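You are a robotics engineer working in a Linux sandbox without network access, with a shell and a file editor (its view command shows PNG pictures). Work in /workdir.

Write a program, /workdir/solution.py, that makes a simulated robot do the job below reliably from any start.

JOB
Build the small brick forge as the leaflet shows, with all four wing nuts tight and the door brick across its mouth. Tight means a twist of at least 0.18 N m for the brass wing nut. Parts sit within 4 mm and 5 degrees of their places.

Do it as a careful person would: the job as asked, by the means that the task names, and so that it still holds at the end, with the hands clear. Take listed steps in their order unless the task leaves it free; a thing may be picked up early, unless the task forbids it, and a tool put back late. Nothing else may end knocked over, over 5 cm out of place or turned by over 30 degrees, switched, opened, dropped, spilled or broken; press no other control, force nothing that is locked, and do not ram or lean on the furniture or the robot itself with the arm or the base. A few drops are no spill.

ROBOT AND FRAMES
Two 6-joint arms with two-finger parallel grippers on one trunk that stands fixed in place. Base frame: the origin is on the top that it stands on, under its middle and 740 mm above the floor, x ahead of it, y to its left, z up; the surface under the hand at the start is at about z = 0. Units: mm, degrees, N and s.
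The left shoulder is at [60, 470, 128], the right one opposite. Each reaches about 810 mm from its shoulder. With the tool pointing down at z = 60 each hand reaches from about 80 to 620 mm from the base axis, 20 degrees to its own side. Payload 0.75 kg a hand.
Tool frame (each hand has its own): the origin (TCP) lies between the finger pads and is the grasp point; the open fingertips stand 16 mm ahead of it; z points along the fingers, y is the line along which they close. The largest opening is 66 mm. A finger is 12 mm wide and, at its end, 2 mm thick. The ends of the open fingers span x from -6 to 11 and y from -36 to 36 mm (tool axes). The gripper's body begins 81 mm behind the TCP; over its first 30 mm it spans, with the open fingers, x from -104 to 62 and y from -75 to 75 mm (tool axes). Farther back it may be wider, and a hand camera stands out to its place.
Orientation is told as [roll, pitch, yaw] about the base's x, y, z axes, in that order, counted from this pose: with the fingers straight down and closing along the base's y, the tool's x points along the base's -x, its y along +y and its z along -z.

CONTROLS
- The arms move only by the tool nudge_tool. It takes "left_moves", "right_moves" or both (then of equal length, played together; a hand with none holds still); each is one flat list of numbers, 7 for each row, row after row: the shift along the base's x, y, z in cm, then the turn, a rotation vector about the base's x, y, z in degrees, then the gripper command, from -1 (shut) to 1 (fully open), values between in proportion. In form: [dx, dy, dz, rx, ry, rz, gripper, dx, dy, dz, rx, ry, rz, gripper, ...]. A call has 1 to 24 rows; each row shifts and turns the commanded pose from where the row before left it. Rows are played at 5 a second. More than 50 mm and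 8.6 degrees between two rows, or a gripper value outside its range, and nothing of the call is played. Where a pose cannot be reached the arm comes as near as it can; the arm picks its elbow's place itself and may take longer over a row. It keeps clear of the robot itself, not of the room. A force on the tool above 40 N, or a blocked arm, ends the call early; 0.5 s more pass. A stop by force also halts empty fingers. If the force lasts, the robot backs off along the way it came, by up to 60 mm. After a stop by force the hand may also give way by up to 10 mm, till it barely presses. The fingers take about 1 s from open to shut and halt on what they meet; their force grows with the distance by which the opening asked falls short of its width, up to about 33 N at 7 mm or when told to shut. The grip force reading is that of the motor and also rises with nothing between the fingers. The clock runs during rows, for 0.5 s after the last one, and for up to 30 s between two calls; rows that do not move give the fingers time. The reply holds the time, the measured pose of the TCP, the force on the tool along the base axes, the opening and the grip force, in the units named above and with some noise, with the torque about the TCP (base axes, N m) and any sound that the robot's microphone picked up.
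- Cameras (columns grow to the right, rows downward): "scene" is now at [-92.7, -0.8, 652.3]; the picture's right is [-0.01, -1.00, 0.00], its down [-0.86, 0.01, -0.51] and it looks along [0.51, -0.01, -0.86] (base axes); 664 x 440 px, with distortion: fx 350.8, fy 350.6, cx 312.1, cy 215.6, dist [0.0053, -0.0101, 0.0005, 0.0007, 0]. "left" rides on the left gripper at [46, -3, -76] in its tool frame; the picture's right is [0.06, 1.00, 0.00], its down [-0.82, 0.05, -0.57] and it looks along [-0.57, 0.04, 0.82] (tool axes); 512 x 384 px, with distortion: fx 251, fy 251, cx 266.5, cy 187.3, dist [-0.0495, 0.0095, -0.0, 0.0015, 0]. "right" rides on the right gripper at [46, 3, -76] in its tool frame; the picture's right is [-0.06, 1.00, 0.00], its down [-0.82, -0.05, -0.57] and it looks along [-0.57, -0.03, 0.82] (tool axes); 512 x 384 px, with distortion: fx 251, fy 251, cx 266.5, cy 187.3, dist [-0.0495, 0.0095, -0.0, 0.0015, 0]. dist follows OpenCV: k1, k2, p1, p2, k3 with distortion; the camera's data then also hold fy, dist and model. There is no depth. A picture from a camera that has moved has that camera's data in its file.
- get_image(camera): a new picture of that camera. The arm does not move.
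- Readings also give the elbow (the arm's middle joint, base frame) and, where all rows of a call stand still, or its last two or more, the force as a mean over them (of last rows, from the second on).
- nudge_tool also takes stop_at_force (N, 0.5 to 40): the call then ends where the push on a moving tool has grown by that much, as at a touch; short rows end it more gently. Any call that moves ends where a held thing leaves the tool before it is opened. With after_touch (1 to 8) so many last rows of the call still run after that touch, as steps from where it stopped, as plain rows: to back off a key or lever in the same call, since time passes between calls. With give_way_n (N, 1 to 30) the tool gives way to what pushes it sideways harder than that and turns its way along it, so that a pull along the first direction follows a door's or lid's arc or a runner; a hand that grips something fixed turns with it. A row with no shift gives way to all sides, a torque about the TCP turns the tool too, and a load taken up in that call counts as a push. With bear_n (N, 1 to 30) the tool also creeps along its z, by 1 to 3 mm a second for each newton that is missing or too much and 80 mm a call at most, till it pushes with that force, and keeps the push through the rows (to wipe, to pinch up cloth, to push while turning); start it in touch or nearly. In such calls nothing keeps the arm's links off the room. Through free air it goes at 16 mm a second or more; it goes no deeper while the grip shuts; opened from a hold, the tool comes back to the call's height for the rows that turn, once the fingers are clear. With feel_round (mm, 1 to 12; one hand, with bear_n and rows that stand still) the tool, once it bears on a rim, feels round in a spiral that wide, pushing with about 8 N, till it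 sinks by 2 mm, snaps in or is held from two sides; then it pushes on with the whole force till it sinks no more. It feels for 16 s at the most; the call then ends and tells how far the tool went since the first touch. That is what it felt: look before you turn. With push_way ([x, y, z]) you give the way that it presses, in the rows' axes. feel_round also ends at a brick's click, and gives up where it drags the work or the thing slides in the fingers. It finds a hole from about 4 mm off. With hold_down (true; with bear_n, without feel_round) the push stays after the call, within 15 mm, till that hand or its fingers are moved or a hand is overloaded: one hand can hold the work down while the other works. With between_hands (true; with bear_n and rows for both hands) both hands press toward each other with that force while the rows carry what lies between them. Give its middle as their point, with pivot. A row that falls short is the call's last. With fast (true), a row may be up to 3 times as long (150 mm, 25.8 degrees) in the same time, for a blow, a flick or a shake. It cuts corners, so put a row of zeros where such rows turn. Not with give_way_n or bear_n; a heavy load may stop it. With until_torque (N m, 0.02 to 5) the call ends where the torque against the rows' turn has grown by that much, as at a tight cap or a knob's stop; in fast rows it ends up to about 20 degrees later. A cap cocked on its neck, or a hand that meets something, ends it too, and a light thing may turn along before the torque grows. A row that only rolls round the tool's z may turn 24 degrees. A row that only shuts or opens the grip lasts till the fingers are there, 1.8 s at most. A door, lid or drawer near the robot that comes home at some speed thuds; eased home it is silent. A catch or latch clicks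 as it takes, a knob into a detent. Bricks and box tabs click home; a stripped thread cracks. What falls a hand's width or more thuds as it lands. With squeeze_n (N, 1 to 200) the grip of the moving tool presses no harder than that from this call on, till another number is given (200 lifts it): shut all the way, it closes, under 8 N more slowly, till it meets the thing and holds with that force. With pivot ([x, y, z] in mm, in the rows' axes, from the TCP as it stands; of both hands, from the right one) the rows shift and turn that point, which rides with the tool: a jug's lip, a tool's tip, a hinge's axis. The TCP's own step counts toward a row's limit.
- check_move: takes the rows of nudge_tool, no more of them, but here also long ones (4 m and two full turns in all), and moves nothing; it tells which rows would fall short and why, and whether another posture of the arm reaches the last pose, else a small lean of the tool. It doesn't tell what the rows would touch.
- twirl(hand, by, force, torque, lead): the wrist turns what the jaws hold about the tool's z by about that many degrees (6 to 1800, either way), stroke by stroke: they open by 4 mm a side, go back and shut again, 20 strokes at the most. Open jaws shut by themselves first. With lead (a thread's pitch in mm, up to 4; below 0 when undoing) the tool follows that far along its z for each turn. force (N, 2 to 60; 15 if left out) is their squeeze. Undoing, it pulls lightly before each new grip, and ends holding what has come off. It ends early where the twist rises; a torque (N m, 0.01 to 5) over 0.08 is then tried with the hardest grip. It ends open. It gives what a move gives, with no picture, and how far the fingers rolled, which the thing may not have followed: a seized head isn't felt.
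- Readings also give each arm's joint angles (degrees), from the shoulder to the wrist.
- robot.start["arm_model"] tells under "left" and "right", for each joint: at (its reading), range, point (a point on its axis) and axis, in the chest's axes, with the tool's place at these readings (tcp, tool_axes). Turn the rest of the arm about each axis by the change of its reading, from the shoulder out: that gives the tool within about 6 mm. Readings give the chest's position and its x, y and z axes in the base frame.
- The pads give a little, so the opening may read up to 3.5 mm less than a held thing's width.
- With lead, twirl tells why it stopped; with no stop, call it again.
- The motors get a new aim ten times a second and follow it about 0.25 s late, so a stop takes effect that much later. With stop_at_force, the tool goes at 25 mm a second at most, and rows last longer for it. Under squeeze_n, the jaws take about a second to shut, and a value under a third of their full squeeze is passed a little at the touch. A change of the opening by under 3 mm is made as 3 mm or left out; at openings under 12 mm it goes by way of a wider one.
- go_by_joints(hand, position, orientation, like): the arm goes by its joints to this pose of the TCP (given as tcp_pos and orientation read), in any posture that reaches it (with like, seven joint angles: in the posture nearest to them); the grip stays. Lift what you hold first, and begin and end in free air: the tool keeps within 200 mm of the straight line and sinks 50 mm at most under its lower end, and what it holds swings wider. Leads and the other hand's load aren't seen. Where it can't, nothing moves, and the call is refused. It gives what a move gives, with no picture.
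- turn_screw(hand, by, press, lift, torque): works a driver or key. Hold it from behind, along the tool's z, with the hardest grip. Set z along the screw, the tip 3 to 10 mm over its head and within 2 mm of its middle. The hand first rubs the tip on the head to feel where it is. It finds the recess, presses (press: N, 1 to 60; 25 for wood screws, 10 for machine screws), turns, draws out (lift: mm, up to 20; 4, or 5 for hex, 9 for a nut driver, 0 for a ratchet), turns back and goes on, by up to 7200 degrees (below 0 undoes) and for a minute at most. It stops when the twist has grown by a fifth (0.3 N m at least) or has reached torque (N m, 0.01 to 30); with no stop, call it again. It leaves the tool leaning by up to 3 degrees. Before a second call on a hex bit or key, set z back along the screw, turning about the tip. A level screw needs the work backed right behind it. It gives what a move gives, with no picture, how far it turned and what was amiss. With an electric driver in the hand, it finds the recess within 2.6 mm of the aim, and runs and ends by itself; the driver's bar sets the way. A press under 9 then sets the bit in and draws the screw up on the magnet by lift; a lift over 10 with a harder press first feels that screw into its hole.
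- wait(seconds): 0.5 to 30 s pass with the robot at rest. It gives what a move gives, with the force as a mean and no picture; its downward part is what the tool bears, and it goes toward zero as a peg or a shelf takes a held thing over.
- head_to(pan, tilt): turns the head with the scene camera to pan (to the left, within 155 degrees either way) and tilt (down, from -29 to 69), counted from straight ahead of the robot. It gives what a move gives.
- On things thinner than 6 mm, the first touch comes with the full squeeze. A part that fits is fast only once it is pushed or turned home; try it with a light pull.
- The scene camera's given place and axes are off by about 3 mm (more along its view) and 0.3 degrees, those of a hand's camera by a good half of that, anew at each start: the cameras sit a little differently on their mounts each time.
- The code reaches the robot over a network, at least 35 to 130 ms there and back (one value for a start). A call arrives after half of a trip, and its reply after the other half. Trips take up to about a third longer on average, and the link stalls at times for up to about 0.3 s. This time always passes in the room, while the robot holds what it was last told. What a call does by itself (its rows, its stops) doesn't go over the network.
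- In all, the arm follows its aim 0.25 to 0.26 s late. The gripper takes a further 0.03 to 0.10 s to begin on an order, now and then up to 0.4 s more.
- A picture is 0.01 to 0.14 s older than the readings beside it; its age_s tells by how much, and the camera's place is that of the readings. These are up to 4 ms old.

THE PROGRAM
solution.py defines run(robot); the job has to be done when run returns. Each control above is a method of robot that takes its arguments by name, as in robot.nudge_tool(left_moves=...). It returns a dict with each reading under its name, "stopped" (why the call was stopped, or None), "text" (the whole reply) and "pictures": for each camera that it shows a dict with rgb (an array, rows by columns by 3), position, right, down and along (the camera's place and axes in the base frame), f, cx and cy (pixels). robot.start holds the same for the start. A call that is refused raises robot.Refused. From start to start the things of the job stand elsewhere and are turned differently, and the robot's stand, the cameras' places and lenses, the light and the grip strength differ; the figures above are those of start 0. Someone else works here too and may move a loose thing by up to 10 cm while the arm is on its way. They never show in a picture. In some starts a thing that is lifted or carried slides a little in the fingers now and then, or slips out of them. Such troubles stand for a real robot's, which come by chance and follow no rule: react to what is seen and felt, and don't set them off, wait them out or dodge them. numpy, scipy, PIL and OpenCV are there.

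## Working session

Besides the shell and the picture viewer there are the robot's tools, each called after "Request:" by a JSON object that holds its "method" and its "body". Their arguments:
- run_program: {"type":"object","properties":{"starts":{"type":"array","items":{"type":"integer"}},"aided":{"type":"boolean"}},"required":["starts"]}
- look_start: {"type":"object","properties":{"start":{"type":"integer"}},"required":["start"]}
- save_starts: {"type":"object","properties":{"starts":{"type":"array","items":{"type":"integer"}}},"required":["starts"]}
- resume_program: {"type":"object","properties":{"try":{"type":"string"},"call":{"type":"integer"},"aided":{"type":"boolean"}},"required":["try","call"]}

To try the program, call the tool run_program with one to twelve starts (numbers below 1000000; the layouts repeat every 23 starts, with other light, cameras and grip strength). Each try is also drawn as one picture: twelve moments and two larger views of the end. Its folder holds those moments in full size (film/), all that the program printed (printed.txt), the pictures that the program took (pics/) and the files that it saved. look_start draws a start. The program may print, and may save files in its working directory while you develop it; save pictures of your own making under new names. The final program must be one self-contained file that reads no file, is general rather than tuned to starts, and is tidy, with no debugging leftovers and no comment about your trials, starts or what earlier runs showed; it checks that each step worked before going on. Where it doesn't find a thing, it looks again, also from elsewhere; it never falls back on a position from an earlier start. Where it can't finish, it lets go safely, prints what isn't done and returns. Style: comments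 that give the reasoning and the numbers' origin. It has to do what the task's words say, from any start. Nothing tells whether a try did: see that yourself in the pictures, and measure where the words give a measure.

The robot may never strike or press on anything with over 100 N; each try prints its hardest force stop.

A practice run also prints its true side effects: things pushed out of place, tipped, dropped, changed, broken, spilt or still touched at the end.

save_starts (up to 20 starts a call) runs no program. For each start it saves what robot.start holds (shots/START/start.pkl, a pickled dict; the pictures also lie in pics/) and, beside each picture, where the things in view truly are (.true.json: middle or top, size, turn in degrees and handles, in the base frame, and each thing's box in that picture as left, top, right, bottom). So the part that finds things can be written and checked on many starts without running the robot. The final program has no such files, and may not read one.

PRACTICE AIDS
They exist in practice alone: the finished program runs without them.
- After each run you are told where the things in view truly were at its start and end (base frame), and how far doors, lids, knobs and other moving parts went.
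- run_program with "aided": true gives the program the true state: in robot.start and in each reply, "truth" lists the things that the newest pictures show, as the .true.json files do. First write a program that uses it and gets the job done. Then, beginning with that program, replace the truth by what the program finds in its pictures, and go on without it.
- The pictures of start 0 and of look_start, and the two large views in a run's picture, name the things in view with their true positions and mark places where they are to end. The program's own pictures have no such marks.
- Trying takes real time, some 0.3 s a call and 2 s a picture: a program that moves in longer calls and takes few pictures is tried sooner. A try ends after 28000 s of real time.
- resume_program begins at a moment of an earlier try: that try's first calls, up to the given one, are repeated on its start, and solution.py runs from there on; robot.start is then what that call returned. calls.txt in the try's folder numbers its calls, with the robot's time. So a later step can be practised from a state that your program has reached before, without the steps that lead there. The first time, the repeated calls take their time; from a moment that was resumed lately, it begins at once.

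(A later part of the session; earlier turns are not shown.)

```bash
cd /workdir; cat src/50_world.py
```

```text
# ---------------------------------------------------------------------------
# What is where. One Kalman filter holds the poses of all things together with the errors of the
# cameras and arms, so every picture of a known thing also calibrates the arm that took it.
# ---------------------------------------------------------------------------

# The head's post, which leans back, and the feet of the two arms.
FIXTURES = Shape([cone(6, 0, (0, 20), (55, 55), 20), shifted(cone(5, 0, (10, 560), (30, 30)), turn(Y, -13), 20)]
                 + [s for y in (470, -470) for s in (cone(60, y, (0, 20), (112, 112), 20), cone(60, y, (20, 150), (80, 75), 20),
                                                     box((-160, 0), (y - 60, y + 60), (0, 90), 20))])
ARM_DRIFT, HEAD_DRIFT = spread(0.5, 0.1), spread(0.5, 0.05)
ON_TABLE = np.array([1, 1, 0.03, 0.03, 0.03, 1])  # a thing that lies on something is unsure only along it


def on_table(P):
    return (P[..., 0] > -60) & (P[..., 0] < 730) & (np.abs(P[..., 1]) < 690)


class Node:
    """A thing or a camera. Its pose is kept in the frame of what carries it: the table, the base or an arm."""

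    def __init__(self, kind=None, local=None, parent=None):
        self.kind, self.local, self.parent = kind, local, parent
        self.shape = kind and kind.shape
        self.at = None
        self.unsure = False  # has to be searched for before its edges can be followed
        self.doubts = 0  # pictures in a row that should have shown it and did not
        self.sketchy = False  # only its place is known, not how it lies
        self.built_in = False
        self.failures = 0  # tries to put it in its place that came to nothing
        self.merit = 0.0  # how well it fitted when it was found
        self.last_seen = None

    @property
    def T(self):
        return self.local if self.parent is None else self.parent.T @ self.local

    def slopes(self, size):
        """How the pose, as a twist about the origin, changes with the world's state."""
        J = np.zeros((6, size)) if self.parent is None else self.parent.slopes(size)
        J[:, self.at] = lever(self.T[:3, 3], np.eye(3) if self.parent is None else self.parent.T[:3, :3])
        return J

    def correct(self, step):
        if self.local is not None:
            self.local = twisted(self.local, step)


class World:
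    def __init__(self, robot):
        self.robot = robot
        self.random = np.random.default_rng(0)
        self.arms = [Arm(robot, side) for side in ("left", "right")]
        self.head = Node(local=np.eye(4))
        self.eyes = {"scene": Node(local=np.eye(4), parent=self.head)}
        self.eyes.update({arm.side: Node(parent=arm) for arm in self.arms})
        self.last_view = {}
        self.things = [Node(kind) for kind in KINDS for _ in range(kind.count)]
        self.base = self.things[0]
        self.rack = []  # where straps were seen on their rack, which stays behind
        self.nodes = [*self.arms, self.head, *self.eyes.values(), *self.things]
        self.size = 0
        for node in self.nodes:
            node.at = slice(self.size, self.size + getattr(node, "ERRORS", 6))
            self.size = node.at.stop
        self.P = np.zeros((self.size, self.size))
        self.reset(self.eyes["scene"], spread((3, 3, 4), 0.3))
        for arm in self.arms:
            joints = np.diag(np.square([1.5, 0.8, 0.8, 3.0, 1.5, 2.5]))
            self.reset(arm, block_diag(joints, spread(3, (0.35, 0.35, 0)), ARM_DRIFT))
            picture = Picture(robot.start["pictures"][arm.side])
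            told = inv(arm.told) @ picture.told
            mount, fit = find_mount(picture, told, arm.width, self.random)
            self.eyes[arm.side].local = mount if fit > 0.5 else told
            self.reset(self.eyes[arm.side], spread(0.4 if fit > 0.5 else 2, 0.18))

    def reset(self, node, covariance):
        self.P[node.at], self.P[:, node.at] = 0, 0
        self.P[node.at, node.at] = covariance

    def set(self, thing, T, covariance, parent=None):
        """Starts a thing afresh at a pose, which is unsure by a covariance in its parent's axes."""
        thing.parent, thing.local = parent, T if parent is None else inv(parent.T) @ T
        thing.unsure, thing.sketchy, thing.doubts = True, False, 0
        self.reset(thing, covariance)

    def set_down(self, thing, T, mm, degrees, parent=None):
        self.set(thing, T, spread(mm, degrees) * ON_TABLE ** 2, parent)

    def loosen(self, thing, covariance):
        """Allows for a thing having moved a little."""
        self.P[thing.at, thing.at] += covariance
        thing.unsure = True

    def lose(self, thing):
        if thing.local is not None:
            thing.last_seen = thing.T if thing.parent is None else None
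        thing.local, thing.parent, thing.built_in = None, None, False

    def known(self, kind=None):
        return [t for t in self.things if t.local is not None and kind in (None, t.kind)]

    def correct(self, step):
        for node in self.nodes:
            node.correct(step[node.at])

    def take(self, camera):
        """A new picture, with the robot masked out and the colours sorted."""
        picture = Picture(self.robot.get_image(camera=camera)["pictures"][camera])
        picture.eye = eye = self.eyes[camera]
        far, angle = gap(self.last_view.get(camera, np.eye(4)), picture.told)
        self.last_view[camera] = picture.told
        if camera == "scene":
            self.recall(picture)
        else:
            # What the arm's model leaves unexplained holds for about a hand's length of travel.
            arm, kept = eye.parent, math.exp(-(far + 3 * angle) / 200)
            arm.drift = arm.drift * kept
            at = slice(arm.at.stop - 6, arm.at.stop)
            self.P[at] *= kept
            self.P[:, at] *= kept
            self.P[at, at] += (1 - kept ** 2) * ARM_DRIFT
        into = inv(eye.T)
        for arm in self.arms:
            if arm is eye.parent:
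                for cloud in finger_outlines(arm.width):
                    picture.paint(picture.robot, move(inv(eye.local), cloud), 4)
                if arm.load and arm.load.kind is NUT:  # its wing tips show in front of the fingers
                    picture.paint(picture.robot, move(into @ arm.load.T, NUT.shape.corners), 7, 0)
                continue
            hull = 44 * unit(np.array(list(itertools.product((1, 0, -1), repeat=3))))
            bodies = [ball + hull for ball in arm.balls(arm.q)] + [move(arm.T, s.corners) for s in gripper(OPEN).solids]
            for corners in bodies:
                if move(into, corners)[:, 2].min() > 20:
                    picture.paint(picture.robot, move(into, corners), 3)
        grid = np.mgrid[4:picture.width:12, 4:picture.height:12].reshape(2, -1).T.astype(float)
        table = self.on_plane(picture, grid, 0)
        bare = on_table(table) & picture.clear(grid)
        picture.sort_colours(grid[bare & (picture.pick(self.covered(picture), grid) == 0)])
        return picture

    def recall(self, picture):
        """Puts the head where it was for one of its pictures."""
        self.head.local = picture.told
        self.reset(self.head, HEAD_DRIFT)

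    def on_plane(self, picture, pixels, z):
        T = picture.eye.T
        rays = picture.rays(pixels) @ T[:3, :3].T
        return T[:3, 3] + rays * ((z - T[2, 3]) / np.minimum(rays[:, 2], -1e-3))[:, None]

    def covered(self, picture):
        """A mask of the pixels that known things account for."""
        mask, into = np.zeros_like(picture.robot), inv(picture.eye.T)
        for shape, T in [(FIXTURES, np.eye(4))] + [(t.shape, t.T) for t in self.known()]:
            for solid in shape.solids:
                Q = move(into @ T, solid.corners)
                if Q[:, 2].min() > 5:
                    picture.paint(mask, Q, 1)
        return mask

    def showing(self, picture, placed):
        """For each (shape, pose), the edge points that the picture should show, thinned to about 3 px apart."""
        camera, found = picture.eye.T, []
        for shape, T in placed:
            rows = np.flatnonzero(shape.facing(move(inv(T), camera[:3, 3])))
            Q = move(inv(camera) @ T, shape.points[rows])
            pixels = picture.project(Q)
            good = picture.clear(pixels) & (Q[:, 2] > 20)
            _, firsts = np.unique(pixels[good] // 3 @ [1, 1000], return_index=True)
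            found.append(rows[good][np.sort(firsts)])
        points = np.vstack([move(T, shape.points[rows]) for (shape, T), rows in zip(placed, found)])
        hidden = np.zeros(len(points), bool)
        sight = unit(points - camera[:3, 3])
        for shape, T in [(FIXTURES, np.eye(4))] + [(t.shape, t.T) for t in self.known()] + placed[:len(placed) == 1]:
            middle = move(T, shape.middle) - camera[:3, 3]
            near = np.flatnonzero((middle @ middle - (sight @ middle) ** 2 < shape.radius ** 2) & ~hidden)
            eye, local = move(inv(T), camera[:3, 3]), move(inv(T), points[near])
            for solid in shape.solids if len(near) else ():
                hidden[near] |= solid.hides(eye, local, 0.7)
        return [rows[~h] for rows, h in zip(found, np.split(hidden, np.cumsum([len(rows) for rows in found])))]

    def support(self, picture, shape, T, rows):
        """The share of these edge points at which the picture has an edge, within a pixel or the 0.55 mm
        to which the shapes are known."""
        pixels, normals, Q = picture.outline(shape, inv(picture.eye.T) @ T, rows)
        near = np.clip(0.55 * picture.f[0] / Q[:, 2], 1.1, 2.5)
        offsets, strengths = picture.find_edges(pixels, normals, near.max() + 0.4)
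        return float(((np.abs(offsets) < near) & (strengths > 0.2)).mean())

    def score(self, picture, kind, poses, rows, blur):
        """How well a kind of thing fits the picture at each of many poses: by its edges, and a little by its colour."""
        poses = inv(picture.eye.T) @ poses
        pixels, normals, _ = picture.outline(kind.shape, poses, rows)
        eyes = -np.einsum("nji,nj->ni", poses[:, :3, :3], poses[:, :3, 3])
        shown = kind.shape.facing(eyes, rows) & picture.clear(pixels)
        edges = (picture.edge_support(pixels, normals, blur) * shown).sum(1) / (shown.sum(1) + 0.1 * len(rows))
        return edges + 0.4 * self.tint(picture, kind, poses)

    def tint(self, picture, kind, poses, alone=False):
        """The share of a thing's core that has its colour, for poses in the camera's frame.
        For a thing that lies alone, that colour counts against it where it runs on past the ends."""
        def share(colour, points):
            pixels = picture.project(move_many(poses, points))
            clear = picture.clear(pixels)
            return (picture.pick(picture.colours[colour], pixels) * clear).sum(-1) / (clear.sum(-1) + 0.5)
        best = np.max([share(*mark) for mark in [(kind.colour, kind.core), *kind.marks]], 0)
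        return best - (0.8 * share(kind.colour, kind.beyond) if alone else 0)

    def search(self, picture, placed, centre, covariance, pixels, count):
        """The twist about a centre, drawn from a covariance, that best lays some (kind, pose, rows) on the
        picture. Rounds of guesses close in on it while the edges are sharpened from a blur of so many pixels."""
        root = np.linalg.cholesky(covariance + 1e-12 * np.eye(6))
        total = sum(len(rows) for _, _, rows in placed)
        placed = [(kind, T, rows[::math.ceil(total / (70 + 20 * len(placed)))]) for kind, T, rows in placed]
        guesses = np.vstack([np.zeros(6), self.random.normal(size=(count, 6))])
        for blur in [b for b in (10, 6, 6, 3, 3) if b <= max(3, 0.7 * pixels)] + [1.5, 1.5]:
            moves = twisted_many(pose(centre), guesses @ root.T) @ pose(-centre)
            scores = sum(len(rows) * self.score(picture, kind, moves @ T, rows, blur) for kind, T, rows in placed)
            scores = scores / sum(len(rows) for _, _, rows in placed) - 0.003 * (guesses ** 2).sum(1)
            best = guesses[np.argsort(-scores)[:max(8, count // 60)]]
            jitter = self.random.multivariate_normal(np.zeros(6), 0.4 * np.cov(best.T) + 1e-4 * np.eye(6), max(60, count // 4))
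            guesses = np.vstack([best, best[self.random.integers(0, len(best), len(jitter))] + jitter])
        return root @ best[0]

    def fit(self, picture, things):
        """Corrects the state from the edges of these things. Returns the support of each that was in view."""
        eye = picture.eye
        rows = dict(zip(things, self.showing(picture, [(t.shape, t.T) for t in things]))) if things else {}
        things = sorted((t for t in things if len(rows[t]) >= 12), key=lambda t: -len(rows[t]))
        if not things:
            return {}
        total = np.zeros(self.size)
        # How unsure the best seen thing is against the camera tells whether a search has to come first.
        lead = things[0]
        centre = move(lead.T, lead.shape.points[rows[lead]].mean(0))
        J = lever(-centre) @ (lead.slopes(self.size) - eye.slopes(self.size))
        S = J @ self.P @ J.T + spread(0.01, 0.001)
        unsure = math.sqrt(np.trace(S[:3, :3]) + np.trace(S[3:, 3:]) * lead.shape.radius ** 2 / 3)
        pixels = unsure * picture.f[0] / norm(centre - eye.T[:3, 3])
        if pixels > 2.5:
            placed = [(t.kind, t.T, rows[t]) for t in things[:8]]
            total = self.P @ J.T @ np.linalg.solve(S, self.search(picture, placed, centre, S, pixels, 2500 if pixels > 8 else 600))
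            self.correct(total)
        supports = {}
        for reach in (4, 3, 2, None, 2, 1.5):
            if reach in (4, None):
                rows = dict(zip(things, self.showing(picture, [(t.shape, t.T) for t in things])))
                things = [t for t in things if len(rows[t]) >= 12]
            if reach is None:  # things that do not fit are not where they were thought to be
                supports = {t: self.support(picture, t.shape, t.T, rows[t]) for t in things}
                things = [t for t in things if supports[t] > 0.45]
            if not things:
                self.correct(-total)
                return supports
            if reach:
                H, g = self.weigh_edges(picture, things, rows, reach)
                gain = np.eye(self.size) + self.P @ H
                step = np.linalg.solve(gain, self.P @ g - total)
                self.correct(step)
                total = total + step
        self.P = np.linalg.solve(gain, self.P)
        self.P = (self.P + self.P.T) / 2
        for thing in things:
            thing.unsure = False
        return supports

    def weigh_edges(self, picture, things, rows, reach):
        """The normal equations that the edges found within reach pixels give for the state."""
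        camera, of_eye = picture.eye.T, picture.eye.slopes(self.size)
        H, g = np.zeros((self.size, self.size)), np.zeros(self.size)
        for thing in things:
            pixels, normals, Q = picture.outline(thing.shape, inv(camera) @ thing.T, rows[thing])
            offsets, strengths = picture.find_edges(pixels, normals, reach)
            weights = np.clip((strengths - 0.15) / 0.5, 0, 1) / (1 + (offsets / (0.25 * reach)) ** 2) ** 2 / 0.5 ** 2
            points = move(camera, Q)
            centre = points.mean(0)
            pull = np.einsum("ni,nij->nj", normals, picture.slopes(Q)) @ camera[:3, :3].T
            A = np.c_[pull, np.cross(points - centre, pull)]
            own = A.T @ (A * weights[:, None])
            # Shading shifts all edges of a thing alike, by about 0.25 px, however many there are.
            shift = 0.25 * Q[:, 2].mean() / picture.f[0]
            damp = np.linalg.inv(np.eye(6) + own @ spread(shift, shift / thing.shape.radius / DEG))
            J = lever(-centre) @ (thing.slopes(self.size) - of_eye)
            H += J.T @ damp @ own @ J
            g += J.T @ damp @ A.T @ (weights * offsets)
        return H, g

    def look(self, camera):
        """Takes a picture and learns from all known things in it. The picture keeps their supports."""
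        picture = self.take(camera)
        here = picture.eye.T[:3, 3]
        # The edges of a thing under 14 px in radius blur into one another; paper and wood are not measured exactly.
        things = [t for t in self.known() if t.kind not in (LEAFLET, HOLDER) and not t.sketchy
                  and t.shape.radius * picture.f[0] / norm(t.T[:3, 3] - here) > 14]
        unsure = [t for t in things if t.unsure]
        picture.supports = self.fit(picture, [t for t in things if not t.unsure])
        for thing in sorted(unsure, key=lambda t: -t.shape.radius):
            picture.supports.update(self.fit(picture, [thing]))
        for thing, support in picture.supports.items():
            if support > 0.45:
                thing.doubts = 0
            elif support < 0.3 and self.in_view(picture, thing) > 0.5:
                thing.doubts += 1
        return picture

    def in_view(self, picture, thing):
        """The share of a thing that is neither hidden nor outside the picture."""
        camera, points = picture.eye.T, move(thing.T, thing.kind.core)
        seen = picture.clear(picture.project(move(inv(camera), points)))
        for other in self.known():
            for solid in other.shape.solids if other is not thing else ():
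                seen &= ~solid.hides(move(inv(other.T), camera[:3, 3]), move(inv(other.T), points), 1)
        return seen.mean()

    def forge(self):
        """The base and all that has been built onto it."""
        return [thing for thing in self.known() if thing is self.base or thing.built_in]

    def follow_forge(self, picture, circles):
        """A forge that fits a picture poorly may have been pushed. It is sought as a whole, within each
        of some (mm, degrees) in turn, and is moved only where that fits clearly better."""
        things = [thing for thing in self.forge() if thing.kind is not NUT]

        def fitting(supports):
            return np.mean([supports[thing] for thing in things if thing in supports] or [0])
        before = fitting(picture.supports)
        for mm, degrees in circles if before < 0.6 else ():
            covariance, states = self.P.copy(), [dict(vars(node)) for node in self.nodes]
            self.set_down(self.base, self.base.T, mm, degrees)
            supports = self.fit(picture, things)
            if fitting(supports) > max(0.62, before + 0.2):
                picture.supports.update(supports)
                return
            self.P = covariance
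            for node, state in zip(self.nodes, states):
                vars(node).update(state)

    def candidates(self, picture, kind, rest, colour, core, free, near, radius):
        """Places where a thing of this kind may lie in this way, going by one of its colours, each with its merit."""
        v, u = np.nonzero((picture.colours[colour] > 0.6) & free)
        if len(u) < 3:
            return []
        middle = move(rest, core.mean(0))
        spots = self.on_plane(picture, np.c_[u, v][self.random.integers(0, len(u), min(30000, 30 * len(u)))], middle[2])
        spots = spots[(norm(spots[:, :2] - near[:2], axis=1) < radius) & on_table(spots)][:10000]
        twists = np.c_[spots - middle, np.zeros((len(spots), 2)), self.random.uniform(-math.pi, math.pi, len(spots))]
        if not len(spots):
            return []
        if kind is LEAFLET:  # it faces the robot
            twists[:, 5] /= 12
        twists[:, :2] += self.random.normal(size=(len(spots), 2)) * (0.3 * kind.shape.radius if kind is NUT else 1)
        poses = twisted_many(pose(middle), twists) @ pose(-middle) @ rest
        into = inv(picture.eye.T)
        poses = poses[np.argsort(-self.tint(picture, kind, into @ poses, True))[:2500]]
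        rows = np.sort(self.random.permutation(len(kind.shape.points))[:450 if kind is BURNER else 110])  # few of a round body's show
        size = kind.shape.radius * picture.f[0] / np.median(norm(spots - picture.eye.T[:3, 3], axis=1))
        poses = poses[np.argsort(-self.score(picture, kind, poses, rows, 6 if size > 60 else 3))]
        found = []
        while len(poses) and len(found) < 2 * kind.count + 3:
            T, centre = poses[0], move(poses[0], kind.shape.middle)
            apart = np.abs(move(poses[0], kind.shape.corners[:6]) - move_many(poses, kind.shape.corners[:6])).max((1, 2))
            poses = poses[(apart > 0.5 * kind.shape.radius) & ((kind is BASE) | (kind is NUT) | (norm(poses[:, :3, 3] - T[:3, 3], axis=1) > 20))]
            wide = spread(2 + 0.06 * kind.shape.radius, 12 if kind is NUT else 5) * np.array([1, 1, 0, 0, 0, 1])
            facing = np.flatnonzero(kind.shape.facing(move(inv(T), picture.eye.T[:3, 3])))
            twist = self.search(picture, [(kind, T, facing)], centre, wide, 0.12 * size, 240)
            T = twisted(pose(centre), twist) @ pose(-centre) @ T
            found.append((self.merit(picture, kind, T, free), kind, T))
        return found

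    def merit(self, picture, kind, T, free):
        """About 0.9 for a thing that is there and in full view, and under 0.5 for a chance fit."""
        rows = self.showing(picture, [(kind.shape, T)])[0]
        seen = inv(picture.eye.T) @ T
        bare = picture.pick(free, picture.project(move(seen, kind.core))).mean()
        if len(rows) < 12 or bare < 0.45 or not on_table(T[:3, 3]):
            return 0.0
        pixels, normals, _ = picture.outline(kind.shape, seen, rows)
        edges = (self.support(picture, kind.shape, T, rows) + (picture.edge_support(pixels, normals, 1.5) > 0.25).mean()) / 2
        return edges + 0.4 * (self.tint(picture, kind, seen, True) - 1) + 0.3 * (bare - 1)

    def detect(self, picture, kinds, near=(300, 0), radius=800, usual=True, least=0.6):
        """Looks for the missing things of these kinds within a radius of a place, and returns those found."""
        free = (self.covered(picture) | picture.robot) == 0
        options = [option for kind in kinds if len(self.known(kind)) < kind.count
                   for rest in kind.rests[:1 if usual else None] for mark in [(kind.colour, kind.core), *kind.marks]
                   for option in self.candidates(picture, kind, rest, *mark, free, np.array(near), radius)]
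        found = []
        for merit, kind, T in sorted(options, key=lambda option: -option[0]):
            missing = [t for t in self.things if t.kind is kind and t.local is None]
            taken = any(t.shape.distance(move(inv(t.T) @ T, kind.core)).min() < -0.5 for t in self.known())
            if merit > least and missing and not taken:
                missing[0].merit = merit
                self.set_down(missing[0], T, 3, 4)
                found.append(missing[0])
                if kind is STRAP and T[2, 3] > 10:
                    self.rack = self.rack[-1:] + [T]
        for thing in found:
            if thing.kind not in (LEAFLET, HOLDER):
                self.fit(picture, [thing])
        return found

    def dropped(self, kind, was, count):
        """Many poses, level and tilted, in which a part may have come to lie on the forge after a fall from was."""
        middle, tops = self.base.T[:2, 3], np.zeros((400, 400), np.float32)  # the forge's heights, on a grid of 2 mm
        for thing in self.forge():
            for solid in thing.shape.solids[:3 if thing is self.base else None]:  # without the rods
                corners = move(thing.T, solid.corners)
                outline = cv2.convexHull(np.round((corners[:, :2] - middle) / 2 + 200).astype(np.int32))
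                tops = np.maximum(tops, cv2.fillConvexPoly(0 * tops, outline, corners[:, 2].max()))
        twists = self.random.normal(size=(count, 6)) * np.r_[30, 30, 0, np.array([14, 14, 25]) * DEG]
        twists[::2, 3:5] = 0
        twists[::3] *= 0.3
        rest = kind.rests[self.random.integers(2)]
        poses = twisted_many(flat(*was[:2, 3], 0, yaw_of(was)), twists) @ pose(-move(rest, kind.shape.middle)) @ rest
        skin = move_many(poses, kind.shape.skin[::max(1, len(kind.shape.skin) // 60)])
        cells = np.clip(np.round((skin[..., :2] - middle) / 2 + 200).astype(int), 0, 399)
        poses[:, 2, 3] += (tops[cells[..., 1], cells[..., 0]] - skin[..., 2]).max(1)
        # Some have caught on the rods, at any height.
        poses[::5, 2, 3] += self.random.random(len(poses[::5])) * np.maximum(0, ROD_TOP + 20 - poses[::5, 2, 3])
        return poses

    def find_fallen(self, picture, thing, was):
        """Looks for a part that has fallen onto the forge. Colour tells little there, so it goes by the
        edges that the forge itself does not account for. Returns whether it was found."""
        kind, eye, forge = thing.kind, picture.eye.T, [(t.shape, t.T) for t in self.forge()]
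        fresh = np.ones(picture.robot.shape, np.float32)
        for (shape, T), rows in zip(forge, self.showing(picture, forge)):
            for pixel in picture.outline(shape, inv(eye) @ T, rows)[0]:
                cv2.circle(fresh, np.round(pixel).astype(int), 3, 0.3, -1)
        picture.edge_maps(1.5)
        picture.maps = {"sharp": [edges * fresh for edges in picture.maps["sharp"]]}
        rows = np.sort(self.random.permutation(len(kind.shape.points))[:450 if kind is BURNER else 90])
        guesses, best = [], (0.6, None)
        for _ in range(24):
            poses = self.dropped(kind, was, 2500)
            guesses += list(poses[np.argsort(-self.score(picture, kind, poses, rows, 6))[:40]])
        guesses = np.array(guesses)[np.argsort(-self.score(picture, kind, np.array(guesses), rows, 6))]
        for _ in range(20):
            T, centre = guesses[0], move(guesses[0], kind.shape.middle)
            apart = np.abs(move(T, kind.shape.corners[:8]) - move_many(guesses, kind.shape.corners[:8])).max((1, 2))
            guesses = np.vstack([guesses[apart > 12], guesses[apart <= 12]])
            facing = np.flatnonzero(kind.shape.facing(move(inv(T), eye[:3, 3])))
            T = twisted(pose(centre), self.search(picture, [(kind, T, facing)], centre, spread(4, 5), 10, 600)) @ pose(-centre) @ T
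            shown = self.showing(picture, [(kind.shape, T)])[0]
            if len(shown) > 30 and all(shape.distance(move(inv(at) @ T, kind.core)).min() > -3.5 for shape, at in forge):
                pixels, normals, _ = picture.outline(kind.shape, inv(eye) @ T, shown)
                merit = (self.support(picture, kind.shape, T, shown) + (picture.edge_support(pixels, normals, 1.5) > 0.25).mean()) / 2
                best = max(best, (merit, T), key=lambda pair: pair[0])
        if best[1] is not None:
            self.set(thing, best[1], spread(1.5, 1.5), self.base)
            self.fit(picture, [thing])
        return best[1] is not None

    def spot_nuts(self, picture):
        """From afar a wing nut is just a speck of brass; how it lies is left to a closer look."""
        brass = (picture.colours["brass"] > 0.7) & ((self.covered(picture) | picture.robot) == 0)
        _, labels = cv2.connectedComponents(cv2.dilate(brass.astype(np.uint8), np.ones((3, 3))))
        specks = [np.argwhere((labels == i) & brass)[:, ::-1] for i in range(1, labels.max() + 1)]
        for pixels in sorted(specks, key=lambda s: -len(s)):
            spot = self.on_plane(picture, pixels.mean(0, keepdims=True), 6)[0]
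            area = len(pixels) * (norm(spot - picture.eye.T[:3, 3]) / picture.f[0]) ** 2  # 150 to 400 mm2 for a whole nut
            missing = [t for t in self.things if t.kind is NUT and t.local is None]
            if (missing and 50 < area < 1200 and on_table(spot)
                    and all(norm(t.T[:2, 3] - spot[:2]) > 25 for t in self.known(NUT))):
                self.set_down(missing[0], flat(*spot[:2], 0, 0), 5, 5)
                missing[0].sketchy = True
```

```bash
cd /workdir; cat src/60_plan.py
```

```text
# ---------------------------------------------------------------------------
# Planning: grips, chains of pick and place, and paths that keep clear of everything known.
# ---------------------------------------------------------------------------

DOWN = turn(X, 180)  # a tool that points down, its camera towards +x
RACK = Shape([box((-48, 48), (-30, 30), (-14.5, -2.5), 12)])  # about a strap that lies on it
BERTH = Shape([cone(0, 0, (0, 20), (190, 190), 20)])  # the room that is kept free for a hand to work in
HOVER = 50.0  # how far over its grip a hand stops to look
# Openings: the fingers stand either side of a nut's boss and push its wings, or pass round the wings.
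FORK, PAST_WINGS = 17.0, 42.0
FIRST_TURN = 45.0  # a thread takes within 30 degrees

# tool: its pose in the part's frame; width: what the fingers close on; spread: what they must clear on the way.
Grip = collections.namedtuple("Grip", "tool width spread cost")
# tool: the pose of the hand; opening: of the fingers there; drop: how far the part is let go over its place.
Stop = collections.namedtuple("Stop", "arm grip tool opening drop cost")
# A place in the forge or on the table. gate: the height over it from which the part has to be lined up,
# or 0 for a part that is nearly there already.
Goal = collections.namedtuple("Goal", "T gate final")
# A push with shut fingers: the hand's pose before it, the stroke, and where the part is expected to end.
Shove = collections.namedtuple("Shove", "arm tool stroke outcome")


def grip_at(point, heading, lean, depth):
    """A tool over a point, which lies depth mm ahead of the TCP. It leans about the line of closing,
    towards its camera if lean is positive."""
    return pose(point) @ turn(Z, heading) @ turn(Y, lean) @ DOWN @ pose((0, 0, -depth))


def astride(foot, R, clear=3.5):
    """A tool with the axes R whose fingers stand round the nut with this foot. Its axis goes through the
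    top of the boss; the fingertips reach as low as they can and stay this clear of the strap as they turn."""
    axis = R[:, 2]
    tips = max(foot[2] + 3, STRAP_TOP + clear + 12.5 * norm(axis[:2]))
    return pose(foot + 8 * Z + axis * (tips - foot[2] - 8) / axis[2], R) @ pose(-TIPS)


def is_lying(kind, T):
    return abs(T[2, 2]) < 0.7 if kind is not NUT else T[2, 2] < 0.7


def is_askew(arm):
    """A nut that is held by its wing tips and has turned by some degrees goes on turning till it snaps out."""
    return arm.load.kind is NUT and abs(arm.load.local[1, 0]) < math.cos(6 * DEG)


@functools.lru_cache(None)
def grips(kind, lying):
    """The ways to hold a part. Upright costs least; a lean brings the wrist nearer to the shoulder."""
    found = []
    if kind is NUT and lying:
        # By the wing tips, with the lower corner of the fingertips down on the table; a finger between the
        # wings would wedge there. Where nothing else reaches, the fingers may stand a little askew.
        for heading, skew_by, lean in itertools.product((90, -90), (0, 12, -12), (0, 12, -12, 25, -25, 38, -38, 44, -44, 54, -54)):
            T = grip_at(move(NUT_LYING, (0, 0, 12)), heading + skew_by, lean, 13.5) @ pose((-2.5 * math.sin(lean * DEG), 0, 0))
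            T = raised(T, 0.3 - move(T, [(6, 0, 16), (-6, 0, 16)])[:, 2].min())
            cost = abs(lean) / 40 + (heading < 0) * 0.5 + (abs(lean) > 50) + abs(skew_by) / 3
            found.append(Grip(inv(NUT_LYING) @ T, 33, 33, cost))
    elif kind is NUT:
        # The pads cover the last 11 mm of the fingers; a wing tip that rides on their rear edge tilts the nut.
        found = [Grip(grip_at((0, 0, 12), heading, lean, 12), 33, 33, abs(lean) / 8)
                 for heading in (90, -90) for lean in (0, -8, 8, -16, 16, -24, 24)]
    elif kind is BURNER:  # by the tube between collar and bell, with the camera above so that it sees the foot
        found = [Grip(grip_at((0, 0, 79), heading, lean, 9.5), 21, 38, (lean + 60) ** 2 / 100)
                 for heading in range(0, 360, 15) for lean in (-60, -52, -68)]
    elif kind is DOOR:  # by the knob
        found = [Grip(grip_at((0, 0, 67), heading, lean, 9), 18.8, 18.8, abs(lean) / 25 + (lean > 0) * 0.5 + (heading % 180 != 90) * 0.3)
                 for heading in range(0, 360, 15) for lean in (0, -20, 20, -35, 35, -50, -62, 62, 72)]
    elif lying:  # a brick on its side is taken near its upper edge, so that it can be tipped
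        _, width, height = kind.shape.high - kind.shape.low
        found = [Grip(inv(kind.rests[1]) @ grip_at((0, 0, width - 8), heading, lean, 8), height, height, abs(lean) / 20)
                 for heading in (0, 180) for lean in (0, -15, 15, -30, 30)]
    else:
        _, width, height = kind.shape.high - kind.shape.low
        # A part with holes is held off its middle, so that the camera looks straight down the nearer hole.
        aside = {WALL: 14, ROOF: 20, STRAP: 18}.get(kind, 0)
        # The fingertips end this far under the top: as low as the neighbours in the forge allow.
        sunk = {WALL: (24, 18), SHORT: (22, 15, 10), SOCKET: (19,), STRAP: (7.5, 4.6)}.get(kind, (24,))
        depth = 13 if kind is STRAP else 8
        for heading, lean, tips in itertools.product((0, 180), (0, -8, 8, -12, 12, -17, 17, -25, 25, -35, 35, -45), sunk):
            T = turn(Z, heading) @ grip_at((aside, 0, height / 2 - tips + 16 - depth), 0, lean, depth)
            if kind is STRAP:
                T = raised(T, height / 2 - tips - move(T, [(6, 0, 16), (-6, 0, 16)])[:, 2].min())
            found.append(Grip(T, width, width, abs(lean) / (8 if kind is STRAP else 20) + (lean > 0) * 0.3 + (sunk[0] - tips) / 4))
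    return sorted(found, key=lambda grip: grip.cost)


def forge_goal(kind, T):
    """The goal for a part whose place is T, with what stands in its way: rods, neighbours or the lip."""
    foot = T[2, 3] + kind.shape.low[2]
    top = {SHORT: foot + 32, SOCKET: 134, BURNER: 158, DOOR: 46}.get(kind, ROD_TOP)
    return Goal(T, top - foot, True)


class Planner:
    def __init__(self, world):
        self.world = world
        self.mishaps = []  # (arm, pose of its tool) where something went wrong

    def obstacles(self, *but):
        found = [(t.shape, t.T) for t in self.world.known() if t not in but and t.parent not in self.world.arms]
        # A burner that was lost from sight may still stand there.
        found += [(t.shape, t.last_seen) for t in self.world.things if t.kind is BURNER and t.local is None and t.last_seen is not None]
        return found + [(RACK, T) for T in self.world.rack if not any(t.kind is STRAP for t in but)] + [(FIXTURES, np.eye(4))]

    def room(self, arm, q, opening, obstacles, enough, load=None, table=True):
        """The least distance of the hand, the forearm and a load (shape, pose in the hand) from the obstacles."""
        T = arm.tool_at(q)
        hand = gripper(round(opening))
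        bodies = [(hand, T)] + ([(load[0], T @ load[1])] if load else [])
        room = enough
        for shape, at in bodies:
            heights = move(at, shape.corners)[:, 2]
            if not table and heights.min() > -0.1:  # the fingertips may just reach it
                heights = heights[shape.corners[:, 2] < -70] - 3
            room = min(room, heights.min())
            for other in obstacles:
                room = min(room, clearance(shape, at, *other, enough))
        balls = arm.balls(q)[3:]
        room = min(room, balls[:, 2].min() - 45)
        for shape, at in obstacles:
            if norm(balls - move(at, shape.middle), axis=1).min() < shape.radius + 45 + enough:
                room = min(room, shape.distance(move(inv(at), balls)).min() - 45)
        return room

    def within(self, arm, T):
        """A quick test of whether the wrist can be near this pose at all."""
        return norm(T[:3, 3] - HAND * T[:3, 2] - arm.shoulder) < 612

    def strain(self, *postures):
        """A cost for working near the end of a joint's range, where there is little room to correct."""
        return max(np.clip(1 - np.minimum(q - LOW, HIGH - q) / [10, 8, 16, 20, 14, 15], 0, 1).sum() for q in postures) * 2

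    def risk(self, arm, tool):
        """A cost for each time that something went wrong with the hand at about this pose, and for
        coming near the robot itself, which stops its hands up to 22 mm short of its body."""
        crowding = max(0, 22 - clearance(gripper(40), tool, FIXTURES, np.eye(4), 22))
        return crowding / 4 + 2 * sum(other is arm and max(gap(tool, T)) < 15 for other, T in self.mishaps)

    def take_hold(self, arm, kind, T, grip, obstacles):
        """The stop at which an arm can take a part at T with this grip, or None."""
        tool = T @ grip.tool
        postures = self.within(arm, raised(tool, 20)) and [arm.reach(raised(tool, h)) for h in (0, HOVER - 15)]
        if not postures or any(q is None for q in postures):
            return None
        for penalty, extra in ((0, 20), (0.3, 12), (1.0, 7)):
            opening = min(OPEN, grip.spread + extra)
            if self.room(arm, postures[0], opening, obstacles, 8, table=False) > (5 if extra > 7 else 1.5):
                middle = arm.angles_for(raised(tool, 17))
                if min(self.room(arm, q, opening, obstacles, 8) for q in (middle, postures[1])) > 3:
                    return Stop(arm, grip, tool, opening, 0, grip.cost + penalty + self.strain(*postures) + self.risk(arm, tool))
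        return None

    def set_in(self, arm, kind, goal, grip, obstacles, margin=2.4):
        """The stop at which an arm with this grip can let go of a part at a goal, or None."""
        tool = goal.T @ grip.tool
        entry = self.entry(kind, goal, tool)
        postures = self.within(arm, entry) and [arm.reach(tool), arm.reach(entry)]
        if postures and kind is NUT and goal.final:
            postures.append(arm.reach(about(goal.T, -FIRST_TURN - 5 * margin) @ raised(tool, goal.gate)))
        if not postures or any(q is None for q in postures):
            return None
        opening = min(OPEN, grip.spread + (7 if kind is DOOR else 9))
        if kind is DOOR and margin < 2:  # at a pinch the opening fingers may brush the roof, which is clamped by then
            margin -= 1.2
        # Where the hand would meet the rods, or its fingertips what lies under a strap, it lets go a little early.
        most = {WALL: 15, SHORT: 15, STRAP: 9}.get(kind, 0) if goal.final else 13
        for drop in (0, *range(3, most + 1, 2)):
            q = arm.reach(raised(tool, drop))
            if q is not None and self.room(arm, q, opening, obstacles, 8, table=False) > margin + (0 if goal.final else 3.6):
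                way = [arm.angles_for(raised(tool, h)) for h in np.linspace(drop, entry[2, 3] - tool[2, 3], 4)[1:]]
                if min(self.room(arm, q, opening, obstacles, 8) for q in way) > margin:
                    cost = drop / (10 if kind in (WALL, STRAP) else 3 if goal.final else 1)
                    return Stop(arm, grip, tool, opening, drop, cost + self.strain(*postures) + self.risk(arm, tool))
        return None

    def entry(self, kind, goal, tool):
        """Where the way in begins: over everything that the part has to pass."""
        if kind is DOOR and goal.final:
            return pose(-18 * self.world.base.T[:3, 0]) @ raised(tool, 30)
        return raised(tool, goal.gate + (12 if kind in (NUT, SHORT) else 32 if kind is SOCKET and goal.final else 18))

    def turned(self, kind, goal):
        """The goal in each turn of the part that comes to the same."""
        if not goal.final:
            return [goal]
        angles = range(0, 360, 15) if kind in (NUT, BURNER) else (0, 180)
        return [goal._replace(T=goal.T @ turn(Z, angle)) for angle in angles]

    def picks(self, kind, T, obstacles, choices, most=None):
        stops = (self.take_hold(arm, kind, T, grip, obstacles) for arm, grip in choices)
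        return sorted(itertools.islice(filter(None, stops), most), key=lambda stop: stop.cost)

    def holds(self, thing, obstacles, most):
        """The better ways to take a part where it lies."""
        choices = [(arm, grip) for grip in grips(thing.kind, is_lying(thing.kind, thing.T)) for arm in self.world.arms]
        return self.picks(thing.kind, thing.T, obstacles, choices, most)

    def effort(self, kind, T, obstacles):
        """The cost of the best way to take a part at T, and 9 at the most."""
        best = 9
        for grip, arm in itertools.product(grips(kind, is_lying(kind, T)), self.world.arms):
            stop = grip.cost < best and self.take_hold(arm, kind, T, grip, obstacles)
            best = min(best, stop.cost) if stop else best
        return best

    def is_awkward(self, thing, *without):
        return not thing.sketchy and self.effort(thing.kind, thing.T, self.obstacles(thing, *without)) > 7

    def aside(self, thing, reserved):
        """A way to put a part elsewhere on the table, clear of some reserved (shape, pose)."""
        obstacles = self.obstacles(thing)
        return self.relay(thing, self.holds(thing, obstacles, 30), [], obstacles + reserved)

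    def endings(self, kind, goal, obstacles, margin=2.4):
        """The better ways to hold a part as it goes to its goal, each as (stop, turn of the goal)."""
        found, tried = [], {}
        for grip, arm in itertools.product(grips(kind, False), self.world.arms):
            if found and grip.cost > 2.5 + min(stop.cost + stop.grip.cost for stop, _ in found):
                break
            stops = []
            for end in self.turned(kind, goal):
                key = arm, tuple(np.round(end.T @ grip.tool, 2).ravel())  # other grips and turns give the same pose
                if key not in tried:
                    tried[key] = self.set_in(arm, kind, end, grip, obstacles, margin)
                if tried[key]:
                    stops.append((tried[key]._replace(grip=grip), end))
            found += sorted(stops, key=lambda pair: pair[0].cost)[:1]
        return found

    def route(self, thing, goal):
        """The first pick and place of the cheapest way to bring a part to its goal: (cost, pick, goal, place)."""
        kind, obstacles = thing.kind, self.obstacles(thing)
        endings = self.endings(kind, goal, obstacles) or self.endings(kind, goal, obstacles, 1.2)
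        onward = [(stop.arm, stop.grip, stop.cost) for stop, _ in endings]
        if thing.parent in self.world.arms:
            pick = self.as_held(thing.parent)
            direct = [(place.cost, pick, end, place) for end in self.turned(kind, goal)
                      for place in [self.set_in(pick.arm, kind, end, pick.grip, obstacles, 0.6)] if place]
            if direct and not is_askew(pick.arm) and thing.failures % 3 != 2:  # a grip that has failed twice is changed
                return min(direct, key=lambda way: way[0])
            return self.relay(thing, [pick], onward, obstacles)
        if not endings:
            return None
        lying = is_lying(kind, thing.T)
        direct = [(pick.cost + place.cost, pick, end, place) for place, end in ([] if lying and kind.righted is not None else endings)
                  for pick in self.picks(kind, thing.T, obstacles, [(place.arm, place.grip)])]
        best = min(direct, key=lambda way: way[0], default=None)
        if best and best[0] < 3 + min(grip.cost + cost for _, grip, cost in onward):
            return best
        relay = self.relay(thing, self.holds(thing, obstacles, 30), onward, obstacles)
        return min(filter(None, (best, relay)), key=lambda way: way[0], default=None)

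    def touch_up(self, thing, goal):
        """A way, like that of route, to shift a part that sits just beside its place without taking it out."""
        end = min(self.turned(thing.kind, goal), key=lambda end: gap(end.T, thing.T)[1])._replace(gate=0)
        if thing.kind not in UNGUIDED or thing.parent is not self.world.base or max(gap(end.T, thing.T)) > 15:
            return None
        obstacles = self.obstacles(thing)
        ways = [(pick.cost + place.cost + place.drop, pick, end, place) for pick in self.holds(thing, obstacles, 30)
                for place in [self.set_in(pick.arm, thing.kind, end, pick.grip, obstacles, 1.2)] if place]
        return min(ways, key=lambda way: way[0], default=None)

    def as_held(self, arm):
        return Stop(arm, arm.grip._replace(tool=inv(arm.load.local)), arm.T, 0, 0, 0)

    def relay(self, thing, picks, onward, obstacles):
        """A way to stand a part on the table for another grip. One that lies is taken with the hand leaning
        one way and let go with the opposite lean; where there is no room for that, it is first laid down elsewhere."""
        def from_above(T, grip):
            return T is not None and (T @ grip.tool)[2, 2] < (-0.25 if kind is DOOR else -0.4)
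        kind, arms = thing.kind, self.world.arms
        if not onward or thing.parent in arms or is_lying(kind, thing.T):
            onward = onward + [(arm, grip, 2) for arm in arms for grip in grips(kind, False)[:2]]
        ways = [(kind.upright, kind.upright, onward), (kind.righted, kind.upright, onward)]
        if kind.righted is not None:
            lying, to_go = kind.rests[kind is not NUT], 3.5 + min(grip.cost + cost for _, grip, cost in onward)
            ways.append((raised(lying, 1), lying, [(arm, grip, to_go) for arm in arms for grip in grips(kind, True)
                                                   if from_above(kind.righted, grip) and any(arm is pick.arm for pick in picks)]))
        best = None
        for let_go, rest, later in ways:
            ready = [pick for pick in picks if from_above(let_go, pick.grip)]
            if ready and (best is None or best[1].cost > ready[0].cost + 2):
                way = self.by_way_of_table(kind, thing.T, ready, let_go, rest, later, obstacles)
                best = min(filter(None, (best, way)), key=lambda way: way[0], default=None)
        return best

    def fork(self, nut):
        """The arm and the tool's axes for screwing a nut down, leaning no more than the reach calls for."""
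        rod, ways = np.r_[nut.T[:2, 3], ROD_TOP], []
        obstacles = self.obstacles(nut, *(thing for thing in self.world.forge() if thing.kind is not NUT))
        for arm, lean, aside in itertools.product(self.world.arms, range(0, 28, 2), (0, 30, -30)):
            T = grip_at(rod, heading_of(rod - arm.shoulder) + aside, -lean, 16)
            q = np.r_[arm.angles_for(T)[:5], 0]
            if (q > LOW).all() and (q < HIGH).all():
                cost = lean / 10 + abs(aside) / 60 + np.clip((44 - q[2]) / 12, 0, 3)
                ways.append((cost + self.strain(q) + self.risk(arm, pose(rod)), arm, q))
        for _, arm, q in sorted(ways, key=lambda way: way[0]):
            if all(self.room(arm, np.r_[q[:5], roll], PAST_WINGS, obstacles, 12) > 10 for roll in range(-160, 121, 20)):
                return arm, arm.tool_at(q)[:3, :3]
        raise Trouble("no hand has room to turn the wing nut")

    def shove(self, thing):
        """The best of many pushes that move and turn a part, which no hand can take, till one can."""
        kind, random, obstacles = thing.kind, self.world.random, self.obstacles(thing)
        shape, hand = kind.shape, gripper(0)
        skin = move(thing.T, shape.skin)
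        middle = move(thing.T, kind.core.mean(0))
        before = [min(12, clearance(shape, thing.T, *other, 12) - 0.5) for other in obstacles]
        found = []
        for _ in range(4000):
            arm, way = self.world.arms[random.integers(2)], rot(Z * random.uniform(-math.pi, math.pi))[:, 0]
            across, length = np.cross(Z, way), random.uniform(20, 60 if kind is NUT else 90)
            line = middle + across * random.uniform(-0.8, 0.8) * ((skin - middle) @ across).max() - np.outer(np.arange(shape.radius, 0, -1), way)
            inside = shape.distance(move(inv(thing.T), line))
            first = (inside < 1).argmax()
            if inside[first] >= 1 or (kind is not NUT and inside[first - 1] - inside[first] < 0.85):
                continue  # it would miss, or slide along a face that it meets at over 30 degrees
            touch = line[first]
            lean = random.uniform(-45, 45)
            tool = grip_at(touch, random.uniform(0, 360), lean, 16)
            tool = raised(tool, max(1.5, middle[2] - 6) - move(tool, hand.corners)[:, 2].min())
            if not self.within(arm, raised(tool, 30)):
                continue
            # The leaning fingers overhang their tips, and touch that much sooner.
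            back = next((b for b in range(8, 40, 4) if clearance(hand, pose(-b * way) @ tool, shape, thing.T, 6) > 5), None)
            # A part that slides on the table turns as if its friction acted at 0.55 of its radius.
            arm_of_push = (touch - middle) * [1, 1, 0]
            angle = np.cross(arm_of_push, way)[2] * length / ((0.55 * shape.radius) ** 2 + arm_of_push @ arm_of_push) / DEG
            if back is None or abs(angle) > 50:
                continue
            tool, stroke = pose(-back * way) @ tool, way * (length + 6)
            postures = [arm.reach(pose(stroke * s + Z * h) @ tool) for s, h in ((0, 0), (0.5, 0), (1, 0), (0, 40), (1, 40))]
            if any(q is None for q in postures) or any(self.room(arm, q, 0, obstacles, 8, table=False) < 5 for q in postures):
                continue
            stages = [pose(way * length * s) @ about(pose(touch), angle * s) @ thing.T for s in (0.3, 0.6, 1)]
            if any(clearance(shape, T, *other, 12) < least for T in stages for other, least in zip(obstacles, before)):
                continue
            outcomes = [about(stages[-1], miss) @ stages[-1] for miss in np.array([-1, 0, 1]) * (30 if kind is NUT else 12)]
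            cost = sum(self.effort(kind, T, obstacles) for T in outcomes) / 3
            cost += max(0, min(norm(stages[-1][:3, 3] - a.shoulder) for a in self.world.arms) - 550) / 25
            found.append((cost + length / 100 + back / 10 + self.strain(*postures) + self.risk(arm, tool), Shove(arm, tool, stroke, stages[-1])))
            if len(found) == 50:
                break
        return min(found, key=lambda pair: pair[0])[1] if found else None

    def spots(self):
        """Poses on the table in random order."""
        for _ in range(6000):
            x, y, yaw = self.world.random.uniform((70, -420, -180), (560, 420, 180))
            if self.world.random.random() < 0.6:  # both arms reach only the strip along the middle
                y /= 2
            yield flat(x, y, 0, yaw)

    def by_way_of_table(self, kind, T, picks, let_go, rest, onward, obstacles):
        """A spot on the table where one of these picks can put the part, for one of the onward grips to take it."""
        onward = sorted(onward, key=lambda choice: choice[1].cost + choice[2])
        best, tested = None, 0
        for spot in self.spots():
            there, goal = spot @ rest, Goal(spot @ let_go, 8, False)
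            givers = [pick for pick in picks if self.within(pick.arm, raised(goal.T @ pick.grip.tool, 45))]
            takers = givers and [choice for choice in onward if self.within(choice[0], raised(there @ choice[1].tool, 50))]
            if not takers:
                continue
            cost = 2 + norm(spot[:2, 3] - T[:2, 3]) / 500
            if best and cost + givers[0].cost + takers[0][1].cost + takers[0][2] > best[0] - 0.1:
                continue
            room = min(clearance(kind.shape, there, *other, 40) for other in obstacles)
            if room < (22 if kind is NUT else 10):
                continue
            cost += (40 - room) / 30
            give = next(((pick, stop) for pick in givers[:8]
                         for stop in [self.set_in(pick.arm, kind, goal, pick.grip, obstacles)] if stop), None)
            take = give and next((stop.cost + more for arm, grip, more in takers[:10]
                                  for stop in [self.take_hold(arm, kind, there, grip, obstacles)] if stop), None)
            if take is not None and (best is None or cost + give[0].cost + give[1].cost + take < best[0]):
                best = cost + give[0].cost + give[1].cost + take, give[0], goal, give[1]
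            tested += 1
            if tested > (60 if best else 400):
                break
        return best

    def path(self, arm, goal, opening):
        """Joint angles that lead from where the arm is to a goal, 22 mm clear of everything but at the two ends."""
        obstacles = self.obstacles()
        for other in self.world.arms:
            if other is not arm:
                obstacles.append((gripper(OPEN), other.T))
        load = arm.load and (arm.load.shape, arm.load.local)
        ends = [(arm.tool_at(q)[:3, 3], min(22, self.room(arm, q, opening, obstacles, 22, load)) - 1.5) for q in (arm.q, goal)]

        def free(a, b, most=22):
            count = math.ceil((np.abs(b - a) * DEG * [550, 550, 400, 220, 220, 120]).sum() / 22) + 1
            for s in sorted(np.linspace(0, 1, count), key=lambda s: abs(s - 0.5) * 7 % 1):
                q = a + s * (b - a)
                here = arm.tool_at(q)[:3, 3]
                need = min([most] + [room + 0.25 * max(0, norm(here - end) - 25) for end, room in ends])
                if self.room(arm, q, opening, obstacles, 22, load) < need - 0.01:
                    return False
            return True

        def over(q, height):
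            """Straight up from q; where the arm is too short for that, the wrist draws in as it rises."""
            T = raised(arm.tool_at(q), height)
            inward = unit((arm.shoulder - T[:3, 3]) * [1, 1, 0])
            tries = (arm.reach(twisted(T, np.r_[inward * pull, np.cross(Z, inward) * lean * DEG]))
                     for lean, pull in ((0, 0), (5, 0), (10, 0), (16, 0), (22, 10), (25, 40), (25, 90)))
            return next((up for up in tries if up is not None and up[2] > min(BENT, q[2] + 2)), q)

        if free(arm.q, goal):
            return [goal]
        starts, finishes = [[arm.q]], [[goal]]
        for height in (30, 60, 95, 135, 180):
            for ways, (_, room) in zip((starts, finishes), ends):
                up = over(ways[0][0], height)
                if free(ways[-1][-1], up, min(room, 10)):
                    ways.append(ways[-1] + [up])
            for a, b in itertools.product(starts[-2:], finishes[-2:]):
                if free(a[-1], b[-1]):
                    return a[1:] + b[::-1]
        for _ in range(150):
            a, b = (ways[self.world.random.integers(len(ways))] for ways in (starts, finishes))
            via = a[-1] + (b[-1] - a[-1]) * self.world.random.random() + self.world.random.normal(size=6) * [15, 12, 15, 10, 10, 30]
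            via = np.clip(via - [0, 12, 0, 0, 0, 0], LOW + [6, 6, BENT - LOW[2], 6, 10, 6], HIGH - 6)
            if free(a[-1], via) and free(via, b[-1]):
                return a[1:] + [via] + b[::-1]
        raise Trouble(f"no clear path for the {arm.side} arm")
```

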